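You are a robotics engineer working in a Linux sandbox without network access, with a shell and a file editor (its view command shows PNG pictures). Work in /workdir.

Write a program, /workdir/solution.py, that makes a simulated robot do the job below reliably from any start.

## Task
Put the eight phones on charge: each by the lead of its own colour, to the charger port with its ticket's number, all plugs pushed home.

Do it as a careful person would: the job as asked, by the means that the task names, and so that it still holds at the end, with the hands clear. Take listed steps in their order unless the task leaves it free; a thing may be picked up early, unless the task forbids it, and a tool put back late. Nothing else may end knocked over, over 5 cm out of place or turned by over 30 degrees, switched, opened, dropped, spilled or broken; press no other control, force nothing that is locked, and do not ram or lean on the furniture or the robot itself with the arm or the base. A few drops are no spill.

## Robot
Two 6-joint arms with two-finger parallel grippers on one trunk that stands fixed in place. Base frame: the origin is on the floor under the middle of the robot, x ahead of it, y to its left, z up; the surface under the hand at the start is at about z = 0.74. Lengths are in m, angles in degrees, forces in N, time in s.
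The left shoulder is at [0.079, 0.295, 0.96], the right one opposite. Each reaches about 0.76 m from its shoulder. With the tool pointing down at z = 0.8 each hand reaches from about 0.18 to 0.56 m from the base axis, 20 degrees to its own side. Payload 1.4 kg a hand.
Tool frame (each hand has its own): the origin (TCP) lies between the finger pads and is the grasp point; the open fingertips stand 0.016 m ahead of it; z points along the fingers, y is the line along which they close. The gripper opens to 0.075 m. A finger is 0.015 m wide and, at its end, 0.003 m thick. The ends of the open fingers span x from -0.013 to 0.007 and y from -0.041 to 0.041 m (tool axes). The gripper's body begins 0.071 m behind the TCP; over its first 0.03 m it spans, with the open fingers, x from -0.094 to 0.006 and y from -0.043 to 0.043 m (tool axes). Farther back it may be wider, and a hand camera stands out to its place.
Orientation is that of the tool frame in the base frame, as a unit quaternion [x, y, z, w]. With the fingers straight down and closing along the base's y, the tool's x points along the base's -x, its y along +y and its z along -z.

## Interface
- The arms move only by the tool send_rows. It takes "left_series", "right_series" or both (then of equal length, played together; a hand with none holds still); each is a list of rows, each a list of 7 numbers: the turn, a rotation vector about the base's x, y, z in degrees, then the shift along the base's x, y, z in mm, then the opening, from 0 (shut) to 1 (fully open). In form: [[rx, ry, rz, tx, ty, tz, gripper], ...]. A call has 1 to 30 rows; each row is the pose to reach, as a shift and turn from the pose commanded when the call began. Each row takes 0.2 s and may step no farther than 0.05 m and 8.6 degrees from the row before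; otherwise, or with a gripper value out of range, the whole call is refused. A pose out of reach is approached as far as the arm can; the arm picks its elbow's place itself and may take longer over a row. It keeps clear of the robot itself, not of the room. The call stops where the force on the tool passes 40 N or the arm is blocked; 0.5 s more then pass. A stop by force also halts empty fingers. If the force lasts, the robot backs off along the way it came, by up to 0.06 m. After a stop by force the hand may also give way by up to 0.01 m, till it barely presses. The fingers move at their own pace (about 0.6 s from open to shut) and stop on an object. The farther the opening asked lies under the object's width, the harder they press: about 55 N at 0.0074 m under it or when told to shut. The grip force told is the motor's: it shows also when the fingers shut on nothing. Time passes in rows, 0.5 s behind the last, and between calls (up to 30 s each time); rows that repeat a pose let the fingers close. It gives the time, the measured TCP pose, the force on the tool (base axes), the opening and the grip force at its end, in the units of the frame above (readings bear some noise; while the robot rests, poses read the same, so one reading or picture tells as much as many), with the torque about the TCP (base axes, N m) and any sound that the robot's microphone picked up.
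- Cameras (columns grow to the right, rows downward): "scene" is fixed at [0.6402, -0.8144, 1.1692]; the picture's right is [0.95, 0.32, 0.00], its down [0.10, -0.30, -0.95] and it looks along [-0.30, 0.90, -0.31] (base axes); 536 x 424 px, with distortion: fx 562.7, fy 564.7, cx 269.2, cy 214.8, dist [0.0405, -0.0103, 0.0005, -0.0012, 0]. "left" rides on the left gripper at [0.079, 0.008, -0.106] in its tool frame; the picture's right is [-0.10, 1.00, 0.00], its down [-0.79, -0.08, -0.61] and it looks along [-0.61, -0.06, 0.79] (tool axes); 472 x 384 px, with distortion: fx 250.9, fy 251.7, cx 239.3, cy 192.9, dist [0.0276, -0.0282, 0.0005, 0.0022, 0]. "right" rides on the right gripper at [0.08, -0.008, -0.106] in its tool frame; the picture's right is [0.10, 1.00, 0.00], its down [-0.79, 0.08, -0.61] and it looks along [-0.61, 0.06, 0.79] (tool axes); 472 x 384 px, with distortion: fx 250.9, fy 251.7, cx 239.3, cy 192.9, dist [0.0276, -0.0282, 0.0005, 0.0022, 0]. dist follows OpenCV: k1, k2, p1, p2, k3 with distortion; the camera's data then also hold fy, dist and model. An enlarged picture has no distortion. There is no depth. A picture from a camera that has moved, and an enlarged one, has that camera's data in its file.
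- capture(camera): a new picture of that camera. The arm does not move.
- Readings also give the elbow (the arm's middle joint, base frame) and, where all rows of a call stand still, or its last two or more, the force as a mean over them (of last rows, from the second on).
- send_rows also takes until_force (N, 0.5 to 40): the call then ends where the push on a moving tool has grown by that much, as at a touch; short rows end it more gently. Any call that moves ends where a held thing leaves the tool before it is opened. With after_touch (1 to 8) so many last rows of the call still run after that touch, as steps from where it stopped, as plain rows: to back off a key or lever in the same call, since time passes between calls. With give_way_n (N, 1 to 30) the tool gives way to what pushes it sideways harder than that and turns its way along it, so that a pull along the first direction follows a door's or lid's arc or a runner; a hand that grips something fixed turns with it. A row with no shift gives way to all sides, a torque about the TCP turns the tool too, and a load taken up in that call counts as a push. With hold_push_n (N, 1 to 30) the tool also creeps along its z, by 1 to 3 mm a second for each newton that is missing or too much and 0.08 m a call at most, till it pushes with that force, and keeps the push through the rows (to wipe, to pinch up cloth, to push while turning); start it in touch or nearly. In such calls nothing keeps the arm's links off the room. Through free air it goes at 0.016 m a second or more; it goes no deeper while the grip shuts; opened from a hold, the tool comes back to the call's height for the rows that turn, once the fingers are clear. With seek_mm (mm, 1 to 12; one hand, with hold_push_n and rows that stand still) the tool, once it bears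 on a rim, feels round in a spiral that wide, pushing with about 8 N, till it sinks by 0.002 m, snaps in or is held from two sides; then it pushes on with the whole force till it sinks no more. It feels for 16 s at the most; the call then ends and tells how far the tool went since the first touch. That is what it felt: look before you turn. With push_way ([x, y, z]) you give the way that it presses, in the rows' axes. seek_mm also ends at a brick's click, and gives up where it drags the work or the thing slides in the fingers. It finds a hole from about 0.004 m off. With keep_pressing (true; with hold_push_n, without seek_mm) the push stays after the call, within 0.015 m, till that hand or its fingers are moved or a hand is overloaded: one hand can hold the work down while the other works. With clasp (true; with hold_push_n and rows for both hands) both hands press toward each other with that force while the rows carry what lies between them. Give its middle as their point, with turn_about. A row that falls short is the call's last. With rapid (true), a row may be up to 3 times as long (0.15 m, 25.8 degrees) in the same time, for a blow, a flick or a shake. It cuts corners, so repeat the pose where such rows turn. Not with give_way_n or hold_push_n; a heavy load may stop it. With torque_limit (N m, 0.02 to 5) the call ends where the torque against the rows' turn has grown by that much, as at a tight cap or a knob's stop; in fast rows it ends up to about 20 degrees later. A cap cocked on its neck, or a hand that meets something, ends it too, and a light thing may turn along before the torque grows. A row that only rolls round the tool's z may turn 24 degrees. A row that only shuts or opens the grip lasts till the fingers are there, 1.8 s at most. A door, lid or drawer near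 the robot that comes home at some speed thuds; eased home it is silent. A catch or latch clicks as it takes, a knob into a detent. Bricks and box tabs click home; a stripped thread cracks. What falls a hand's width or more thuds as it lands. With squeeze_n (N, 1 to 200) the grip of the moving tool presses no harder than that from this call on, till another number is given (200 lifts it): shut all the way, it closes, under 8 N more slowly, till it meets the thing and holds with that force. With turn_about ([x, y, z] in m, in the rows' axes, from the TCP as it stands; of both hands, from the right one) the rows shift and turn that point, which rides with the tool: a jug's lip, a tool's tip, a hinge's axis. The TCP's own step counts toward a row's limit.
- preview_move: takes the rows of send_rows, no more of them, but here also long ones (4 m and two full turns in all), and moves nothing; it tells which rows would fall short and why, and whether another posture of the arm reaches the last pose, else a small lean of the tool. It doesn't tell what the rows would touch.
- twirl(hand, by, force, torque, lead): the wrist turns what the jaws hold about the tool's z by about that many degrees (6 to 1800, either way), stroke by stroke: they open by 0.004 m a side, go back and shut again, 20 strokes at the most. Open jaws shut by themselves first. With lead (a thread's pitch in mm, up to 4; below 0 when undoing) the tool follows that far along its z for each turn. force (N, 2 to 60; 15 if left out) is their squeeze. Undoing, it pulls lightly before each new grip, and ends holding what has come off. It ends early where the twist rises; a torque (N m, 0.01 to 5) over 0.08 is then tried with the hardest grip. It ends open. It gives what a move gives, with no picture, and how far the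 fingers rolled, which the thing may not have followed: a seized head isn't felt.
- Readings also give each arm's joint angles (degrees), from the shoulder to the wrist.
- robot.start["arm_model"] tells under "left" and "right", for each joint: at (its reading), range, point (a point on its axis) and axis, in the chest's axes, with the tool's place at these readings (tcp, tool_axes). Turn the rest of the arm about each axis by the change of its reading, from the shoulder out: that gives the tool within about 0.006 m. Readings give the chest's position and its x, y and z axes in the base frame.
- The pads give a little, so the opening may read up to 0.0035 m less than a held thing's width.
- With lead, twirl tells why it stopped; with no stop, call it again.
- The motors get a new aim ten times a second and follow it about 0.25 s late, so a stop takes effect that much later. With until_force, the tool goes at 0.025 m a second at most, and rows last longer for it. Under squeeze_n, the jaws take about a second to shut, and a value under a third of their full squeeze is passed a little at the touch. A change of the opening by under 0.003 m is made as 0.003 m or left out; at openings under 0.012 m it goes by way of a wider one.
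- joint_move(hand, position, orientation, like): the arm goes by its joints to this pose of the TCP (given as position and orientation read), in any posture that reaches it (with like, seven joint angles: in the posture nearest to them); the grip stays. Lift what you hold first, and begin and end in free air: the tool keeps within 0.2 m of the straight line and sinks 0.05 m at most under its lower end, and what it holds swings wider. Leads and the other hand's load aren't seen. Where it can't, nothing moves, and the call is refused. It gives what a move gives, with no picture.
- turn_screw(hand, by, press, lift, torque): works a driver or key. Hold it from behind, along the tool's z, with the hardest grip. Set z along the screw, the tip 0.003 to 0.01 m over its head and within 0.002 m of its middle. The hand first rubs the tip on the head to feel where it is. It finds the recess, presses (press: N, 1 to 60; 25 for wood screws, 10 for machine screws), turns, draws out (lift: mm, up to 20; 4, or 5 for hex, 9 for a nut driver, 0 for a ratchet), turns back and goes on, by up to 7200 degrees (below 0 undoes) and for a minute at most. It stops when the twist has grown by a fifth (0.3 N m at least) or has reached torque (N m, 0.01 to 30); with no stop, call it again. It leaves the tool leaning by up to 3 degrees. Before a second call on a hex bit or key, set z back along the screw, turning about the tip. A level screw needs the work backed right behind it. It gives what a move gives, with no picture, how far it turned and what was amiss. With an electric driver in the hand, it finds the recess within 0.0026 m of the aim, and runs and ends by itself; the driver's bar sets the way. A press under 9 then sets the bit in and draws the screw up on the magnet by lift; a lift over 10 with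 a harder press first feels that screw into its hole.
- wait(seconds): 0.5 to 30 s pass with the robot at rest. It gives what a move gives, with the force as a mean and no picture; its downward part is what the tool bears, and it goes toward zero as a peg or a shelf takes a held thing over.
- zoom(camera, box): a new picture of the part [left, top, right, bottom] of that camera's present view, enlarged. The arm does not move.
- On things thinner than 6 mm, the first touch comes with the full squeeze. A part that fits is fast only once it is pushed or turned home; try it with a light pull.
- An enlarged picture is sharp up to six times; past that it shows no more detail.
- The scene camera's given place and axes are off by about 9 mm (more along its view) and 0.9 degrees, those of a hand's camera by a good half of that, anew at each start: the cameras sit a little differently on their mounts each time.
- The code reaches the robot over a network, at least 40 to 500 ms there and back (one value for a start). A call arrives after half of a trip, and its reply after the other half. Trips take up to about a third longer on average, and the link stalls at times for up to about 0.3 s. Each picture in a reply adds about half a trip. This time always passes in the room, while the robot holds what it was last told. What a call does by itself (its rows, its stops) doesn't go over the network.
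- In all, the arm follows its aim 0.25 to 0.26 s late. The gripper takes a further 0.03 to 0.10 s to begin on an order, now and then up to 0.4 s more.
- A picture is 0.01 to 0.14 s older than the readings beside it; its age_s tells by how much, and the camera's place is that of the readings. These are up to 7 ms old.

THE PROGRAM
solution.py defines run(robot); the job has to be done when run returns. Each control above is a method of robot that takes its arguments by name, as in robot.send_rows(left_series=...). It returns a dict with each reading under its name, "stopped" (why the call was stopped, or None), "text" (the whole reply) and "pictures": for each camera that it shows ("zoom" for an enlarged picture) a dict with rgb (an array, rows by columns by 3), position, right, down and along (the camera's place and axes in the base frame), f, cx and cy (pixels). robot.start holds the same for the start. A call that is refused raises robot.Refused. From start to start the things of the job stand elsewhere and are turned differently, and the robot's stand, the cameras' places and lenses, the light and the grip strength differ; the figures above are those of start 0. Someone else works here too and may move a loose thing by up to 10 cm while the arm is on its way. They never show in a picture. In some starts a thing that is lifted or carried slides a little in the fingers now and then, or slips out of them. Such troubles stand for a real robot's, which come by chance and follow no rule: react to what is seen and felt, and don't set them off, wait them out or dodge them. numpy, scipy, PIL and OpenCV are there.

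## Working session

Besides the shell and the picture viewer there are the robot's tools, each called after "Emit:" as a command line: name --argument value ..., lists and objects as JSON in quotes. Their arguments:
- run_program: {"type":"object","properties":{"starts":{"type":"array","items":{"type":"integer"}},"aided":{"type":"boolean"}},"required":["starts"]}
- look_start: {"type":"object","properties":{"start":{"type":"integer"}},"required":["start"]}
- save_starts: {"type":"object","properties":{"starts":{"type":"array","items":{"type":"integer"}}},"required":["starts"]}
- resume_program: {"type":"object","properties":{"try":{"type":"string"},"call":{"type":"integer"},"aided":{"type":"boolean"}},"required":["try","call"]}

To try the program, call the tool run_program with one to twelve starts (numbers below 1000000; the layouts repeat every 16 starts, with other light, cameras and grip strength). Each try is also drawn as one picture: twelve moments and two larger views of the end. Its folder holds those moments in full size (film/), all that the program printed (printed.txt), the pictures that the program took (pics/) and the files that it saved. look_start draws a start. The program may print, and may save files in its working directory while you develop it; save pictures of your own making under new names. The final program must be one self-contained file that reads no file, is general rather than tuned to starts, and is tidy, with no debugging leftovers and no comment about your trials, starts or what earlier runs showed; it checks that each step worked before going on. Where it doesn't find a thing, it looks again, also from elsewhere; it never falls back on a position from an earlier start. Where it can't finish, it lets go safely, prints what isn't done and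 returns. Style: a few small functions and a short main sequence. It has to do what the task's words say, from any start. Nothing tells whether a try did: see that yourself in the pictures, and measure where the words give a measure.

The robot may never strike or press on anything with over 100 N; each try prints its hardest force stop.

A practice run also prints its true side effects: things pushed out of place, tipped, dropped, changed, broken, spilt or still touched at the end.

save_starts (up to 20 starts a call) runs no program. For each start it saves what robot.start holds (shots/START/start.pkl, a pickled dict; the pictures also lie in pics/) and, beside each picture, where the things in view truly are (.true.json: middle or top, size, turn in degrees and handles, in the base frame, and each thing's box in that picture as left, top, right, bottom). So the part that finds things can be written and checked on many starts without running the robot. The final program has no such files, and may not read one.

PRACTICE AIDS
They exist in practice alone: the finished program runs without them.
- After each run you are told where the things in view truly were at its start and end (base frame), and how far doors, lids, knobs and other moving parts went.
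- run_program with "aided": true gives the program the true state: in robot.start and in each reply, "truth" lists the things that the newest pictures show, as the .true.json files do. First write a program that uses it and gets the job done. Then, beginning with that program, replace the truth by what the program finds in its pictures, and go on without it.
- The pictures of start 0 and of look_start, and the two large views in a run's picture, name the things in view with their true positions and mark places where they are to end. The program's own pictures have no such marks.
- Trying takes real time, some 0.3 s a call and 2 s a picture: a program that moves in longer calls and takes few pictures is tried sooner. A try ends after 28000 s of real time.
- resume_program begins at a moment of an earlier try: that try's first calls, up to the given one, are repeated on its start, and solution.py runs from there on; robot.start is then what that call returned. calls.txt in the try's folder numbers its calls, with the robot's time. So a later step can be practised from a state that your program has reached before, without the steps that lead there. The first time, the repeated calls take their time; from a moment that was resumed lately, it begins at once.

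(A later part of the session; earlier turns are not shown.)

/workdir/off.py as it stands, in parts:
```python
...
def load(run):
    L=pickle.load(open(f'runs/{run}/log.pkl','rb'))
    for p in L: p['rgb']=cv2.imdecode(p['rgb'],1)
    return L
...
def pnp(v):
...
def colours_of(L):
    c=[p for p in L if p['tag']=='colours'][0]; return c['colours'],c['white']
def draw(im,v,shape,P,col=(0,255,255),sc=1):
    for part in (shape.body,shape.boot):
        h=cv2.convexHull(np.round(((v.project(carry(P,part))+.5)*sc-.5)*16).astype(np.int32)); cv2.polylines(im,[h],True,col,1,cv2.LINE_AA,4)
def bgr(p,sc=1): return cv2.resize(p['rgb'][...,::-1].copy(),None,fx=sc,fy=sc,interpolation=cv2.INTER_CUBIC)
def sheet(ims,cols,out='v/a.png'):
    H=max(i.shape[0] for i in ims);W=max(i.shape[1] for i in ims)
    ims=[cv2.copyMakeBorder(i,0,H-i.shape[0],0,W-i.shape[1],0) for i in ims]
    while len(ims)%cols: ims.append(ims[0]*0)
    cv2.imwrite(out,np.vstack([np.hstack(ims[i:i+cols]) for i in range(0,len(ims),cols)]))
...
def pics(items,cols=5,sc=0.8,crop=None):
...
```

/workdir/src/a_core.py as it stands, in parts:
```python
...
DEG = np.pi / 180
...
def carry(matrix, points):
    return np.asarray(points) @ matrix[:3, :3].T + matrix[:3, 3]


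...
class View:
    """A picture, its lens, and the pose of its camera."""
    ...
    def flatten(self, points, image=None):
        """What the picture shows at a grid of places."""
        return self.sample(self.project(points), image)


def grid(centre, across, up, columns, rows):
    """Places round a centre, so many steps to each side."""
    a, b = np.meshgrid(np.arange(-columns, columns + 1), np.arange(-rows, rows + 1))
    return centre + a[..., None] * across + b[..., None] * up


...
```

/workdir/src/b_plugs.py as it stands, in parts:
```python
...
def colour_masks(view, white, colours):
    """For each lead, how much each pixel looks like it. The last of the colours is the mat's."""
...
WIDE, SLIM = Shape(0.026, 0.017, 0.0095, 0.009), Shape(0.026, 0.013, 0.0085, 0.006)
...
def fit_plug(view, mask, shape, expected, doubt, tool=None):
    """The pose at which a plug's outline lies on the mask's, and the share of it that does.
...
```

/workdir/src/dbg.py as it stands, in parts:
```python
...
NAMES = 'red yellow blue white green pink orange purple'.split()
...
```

View /workdir/v/a.png

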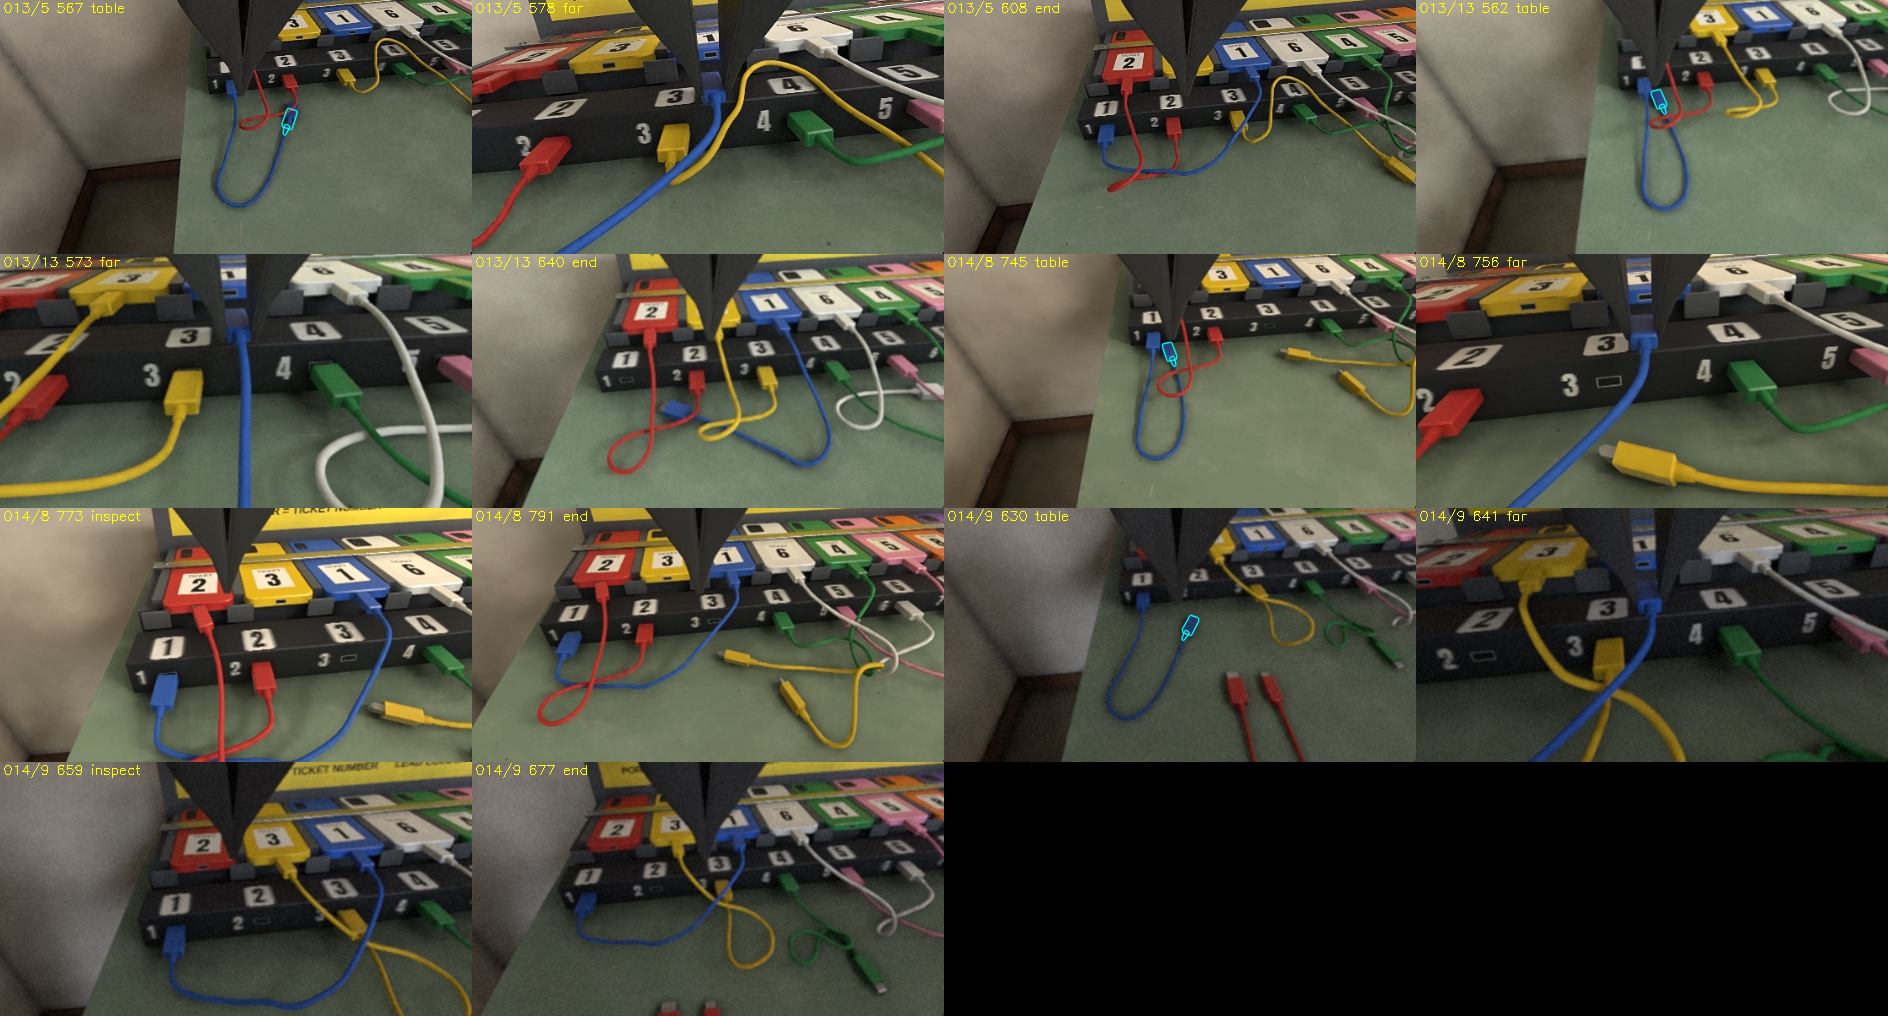

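```bash
cd /workdir && cat > t.py <<'E'
from off import *
def flanked(flat):
    """Where a lead passes, seen or not: it runs on in a line to both sides."""
    best = np.zeros_like(flat)
    for angle in np.arange(0, 180, 10) * DEG:
        for half_gap in (4, 7, 11, 15):
            kernel = np.zeros((45, 45), np.uint8)
            steps = np.outer([-1, 1], half_gap + np.array([0, 3, 6])).ravel()
            kernel[22 + np.int32(np.round(steps * np.sin(angle))), 22 + np.int32(np.round(steps * np.cos(angle)))] = 1
            best = np.maximum(best, cv2.erode(flat, kernel, borderValue=0))
    return best
import time
ims=[]
for r,ns in (('013_start5',[335]),('013_start13',[315,406]),('014_start8',[403,432,438]),('014_start9',[328,372]),('014_start12',[296,441]),('014_start8',[34,82]),('014_start12',[34,92]),('014_start9',[66,136])):
    L=load(r); C,W=colours_of(L)
    for n in ns:
        p=min((p for p in L if p['tag']=='table'),key=lambda p:abs(p['n']-n)); v=View(p,p['place']); pnp(v)
        M=colour_masks(v,W[p['side']],C)
        g=grid(np.array([-0.16,v.place[1,3],0.002]),-Y*0.001,-X*0.001,230,135)
        t=time.time()
        F=np.array([np.uint8(v.flatten(g,m)>0.5) for m in M])
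        F=np.array([cv2.morphologyEx(f,cv2.MORPH_OPEN,np.ones((2,2),np.uint8)) for f in F])
        K=np.array([flanked(f) for f in F])
        T=np.einsum('aij,bij->ab',F.astype(int),K.astype(int)); np.fill_diagonal(T,0)
        im=np.uint8(255*(v.flatten(g)/255)**0.7)[...,::-1].copy()
        y=12
        for a,b in np.argwhere(T>=2):
            cv2.putText(im,f'{NAMES[a][:3]}>{NAMES[b][:3]} {T[a,b]}',(3,y+140),0,.45,(0,0,0)); y+=14
        cv2.putText(im,f"{r} {p['n']}",(3,12),0,.45,(0,255,255))
        ims.append(im)
print(time.time()-t)
sheet(ims,4)
E
python3 t.py
```

```text
0.11466598510742188
```

View /workdir/v/a.png

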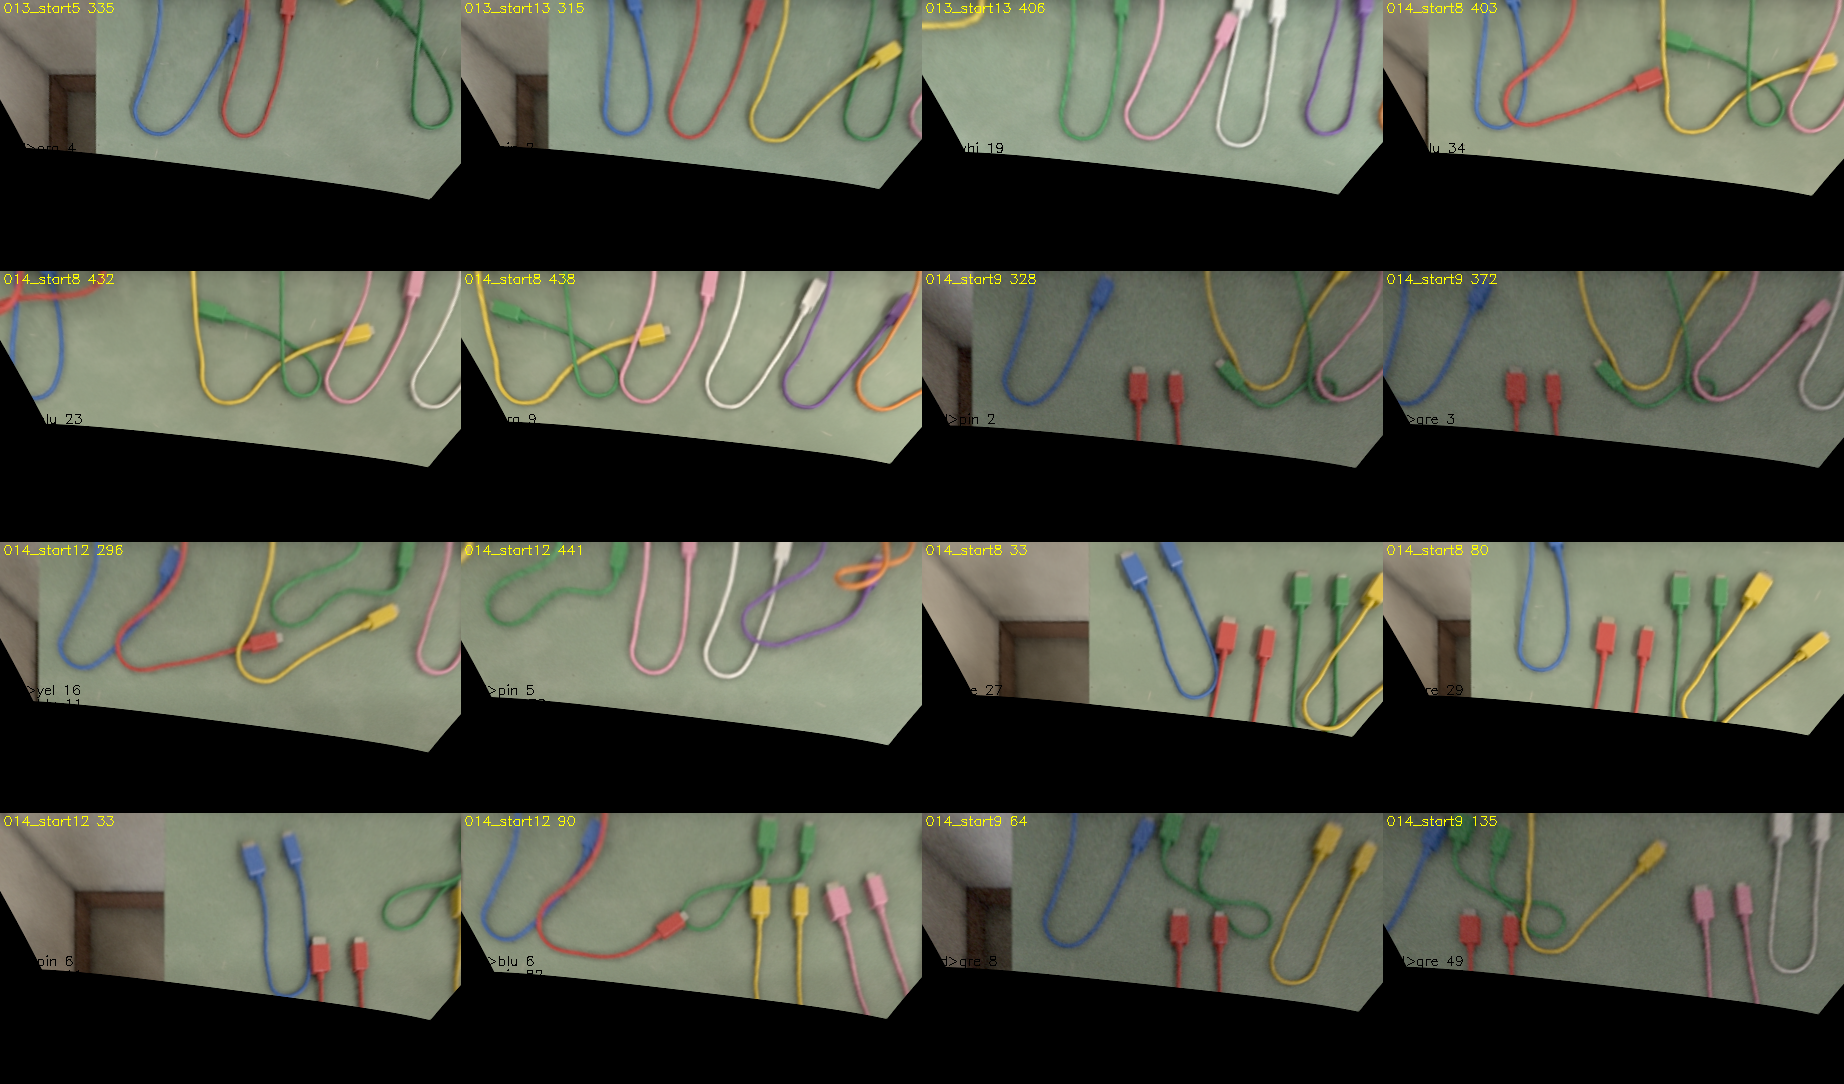

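```bash
cd /workdir && sed -i "s/        y=12/        y=12; print(r,p['n'],' '.join(f'{NAMES[a][:3]}>{NAMES[b][:3]}:{T[a,b]}' for a,b in np.argwhere(T>=2)))/; s/\[-0.16,v.place\[1,3\],0.002\]),-Y\*0.001,-X\*0.001,230,135/[-0.135,v.place[1,3],0.002]),-Y*0.001,-X*0.001,230,125/" t.py && python3 t.py
```

```text
013_start5 335 red>pin:8 red>ora:4 pin>red:23 ora>pin:73
013_start13 315 red>pin:2 yel>gre:41 gre>yel:6 pin>red:31 ora>pin:37
013_start13 406 pin>whi:21
014_start8 403 red>blu:34 yel>gre:32 gre>yel:21 pin>red:28 pin>yel:77 pin>blu:10 ora>yel:2 pur>blu:2
014_start8 432 red>blu:23 red>pin:4 yel>gre:23 gre>yel:21 pin>red:121 pin>yel:70 pin>blu:27 ora>yel:3
014_start8 438 red>ora:9 yel>gre:15 gre>yel:30 pin>yel:84
014_start9 328 red>pin:2 yel>gre:5 gre>yel:27 gre>pin:13 pin>red:8 pin>gre:15 pin>ora:7 ora>pin:3
014_start9 372 yel>gre:3 gre>yel:21 gre>pin:15 pin>red:4 pin>gre:25
014_start12 296 red>yel:16 red>blu:11 red>pin:97 yel>red:32 whi>pin:14 pin>red:46 pin>yel:2 pin>blu:8 ora>red:25 ora>yel:19 pur>blu:6 pur>pin:3
014_start12 441 red>pin:5 red>ora:70 whi>pur:7 pin>red:4 pin>ora:60 pur>whi:35 pur>ora:12
014_start8 33 yel>gre:27 gre>yel:18 pin>red:5 ora>pin:52
014_start8 80 yel>gre:29 pin>red:8 ora>pin:26
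014_start12 33 red>pin:6 pin>red:11 ora>pin:65 pur>blu:2
014_start12 90 red>blu:6 red>pin:86 yel>gre:7 whi>gre:14 whi>pin:8 pin>red:48 pin>blu:7 pur>pin:20
014_start9 64 red>gre:8 red>pin:18 red>ora:3 whi>gre:6 pin>red:6 pin>gre:4 pin>ora:11 ora>pin:83
014_start9 135 yel>gre:49 gre>yel:23 pin>red:7
0.11132693290710449
```

```bash
cd /workdir && cat > t.py <<'E'
from off import *
ims=[];rows=[]
for r in ('014_start8','014_start9','014_start12','013_start5'):
    L=load(r); C,W=colours_of(L)
    for p in L:
        if p['tag']!='hover' or 'lead' not in p: continue
        v=View(p,p['place']); M=colour_masks(v,W[p['side']],C)[p['lead']]; sh=WIDE if p['wide'] else SLIM
        P0,s0=fit_plug(v,M,sh,p['plug'],np.r_[DEG,DEG,10*DEG,0.004,0.004,0.0003])
        P1,s1=fit_plug(v,M,sh,P0,np.r_[10*DEG,10*DEG,10*DEG,0.01,0.004,0.008])
        mid=carry(P1,-X*0.013); pit=np.arcsin(P1[2,0])/DEG; rol=np.arcsin(P1[2,1])/DEG
        rows.append((s0,s1,(mid[2]-sh.height/2)*1000,pit,rol))
        if s0<0.8 or s1>s0+0.1:
            im=bgr(p,.5); draw(im,v,sh,P0,(255,255,0),.5); draw(im,v,sh,P1,(0,255,255),.5); im=im[::-1,::-1].copy()
            cv2.putText(im,f"{r[9:]}/{p['n']} {s0:.2f} {s1:.2f}",(3,12),0,.45,(0,255,255)); cv2.putText(im,"z%.0f p%.0f r%.0f"%rows[-1][2:],(3,26),0,.45,(0,255,255)); ims.append(im)
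R_=np.array(rows); g=R_[:,0]>0.85
print(len(R_),g.sum(),R_[g].mean(0).round(2),R_[g].std(0).round(2))
sheet(ims,8)
E
python3 t.py
```

```text
87 69 [ 0.99  0.98  0.43 -0.07 -0.1 ] [0.04 0.04 1.07 0.93 0.54]
```

View /workdir/v/a.png

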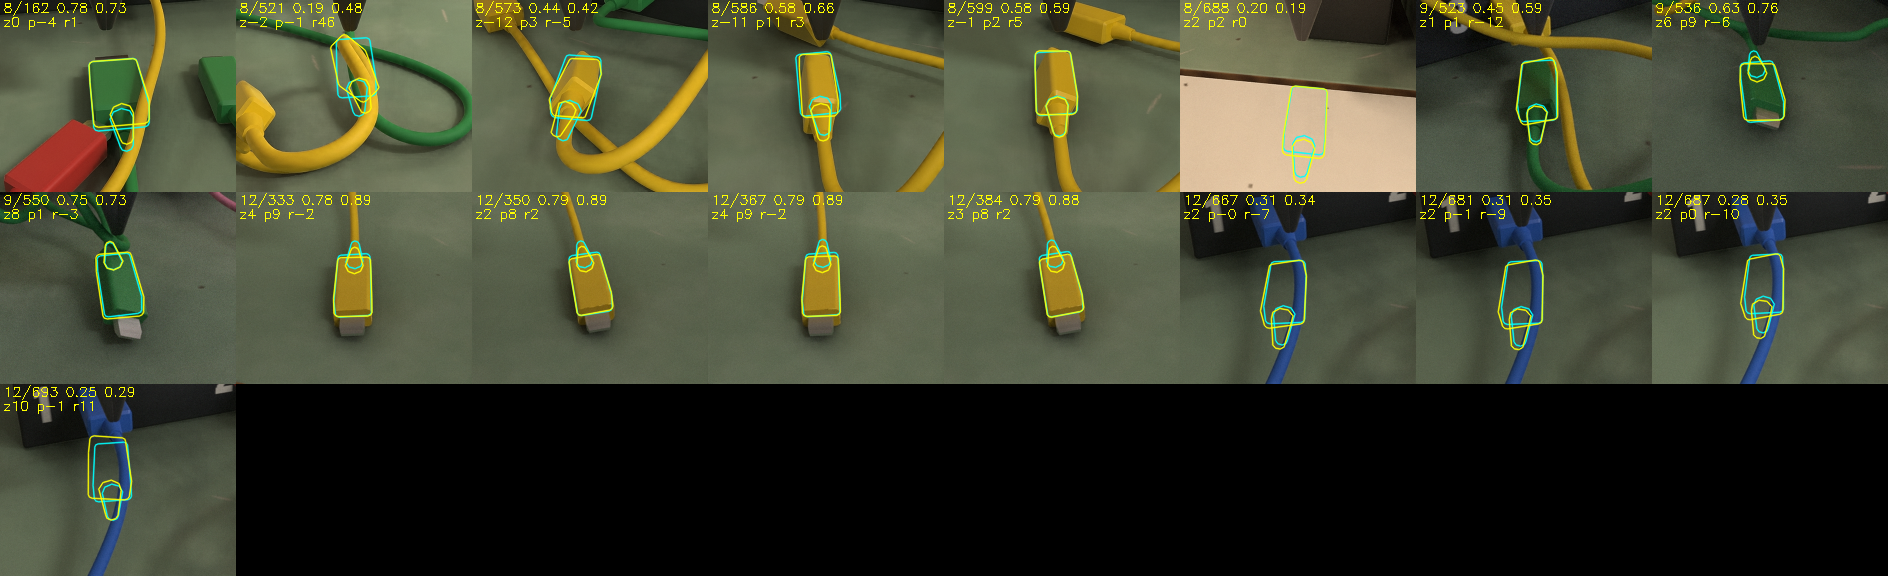

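```bash
cd /workdir && awk '/checkpoint 531/,/checkpoint 567/' runs/014_start9/notes.txt | cut -c1-150; python3 -c "
from off import *
L=load('014_start9')
pics([('014_start9',[p['n'] for p in L if 531<p['n']<567 and p['tag'] in('table','low','hover') and not p['box']])],cols=3,sc=1.3,crop=(0,120,472,384))
im=cv2.imread('v/a.png'); cv2.imwrite('v/a.png',np.uint8(255*(im/255.)**0.65))"
```

```text
== checkpoint 531 next
PLUG green slim 1 t 696.0
 search 0.84 [-0.0, -0.0, -110.0] [-93.4, 33.4, 4.2]
 hover 0.84 [0.0, 0.0, 0.0] [0.0, 6.0, 0.0]
  fit 0.57 top 0.0 beside 0.0 [-0.2, 1.0, 2.1] [0.0, -1.1, 0.2]
  down [0.3, 0.2, 0.1] [0.3, 0.8, 0.3]
  width 0.0122 50.9
 putdown [0.0, 0.0, 75.0] [-86.6, 13.6, 4.2] 0
 TROUBLE it has to be taken anew
== checkpoint 545 next
PLUG green slim 2 t 720.2
 search 0.88 [0.0, 0.0, 180.0] [-111.0, 5.0, 4.2]
 hover 0.85 [0.0, 0.0, 5.0] [1.0, -2.1, 0.0]
  fit 0.77 top 0.0 beside 0.01 [0.6, -0.4, -2.0] [1.2, 0.3, 0.1]
  down [0.2, -1.2, 0.3] [4.6, -0.1, 4.9]
  width 0.0 39.5
 TROUBLE it has to be taken anew
== checkpoint 556 next
PLUG green slim 3 t 735.7
 search 0.82 [-0.0, -0.0, -170.0] [-116.8, 0.4, 4.2]
 hover 0.89 [0.0, 0.0, -0.0] [4.0, 1.0, 0.0]
  fit 0.86 top 0.0 beside 0.0 [-0.3, -0.9, 1.9] [-0.5, -0.8, -0.2]
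  down [0.7, -0.1, 0.1] [0.5, 1.9, 5.4]
  width 0.0 39.0
 TROUBLE it has to be taken anew
== checkpoint 567 next
```

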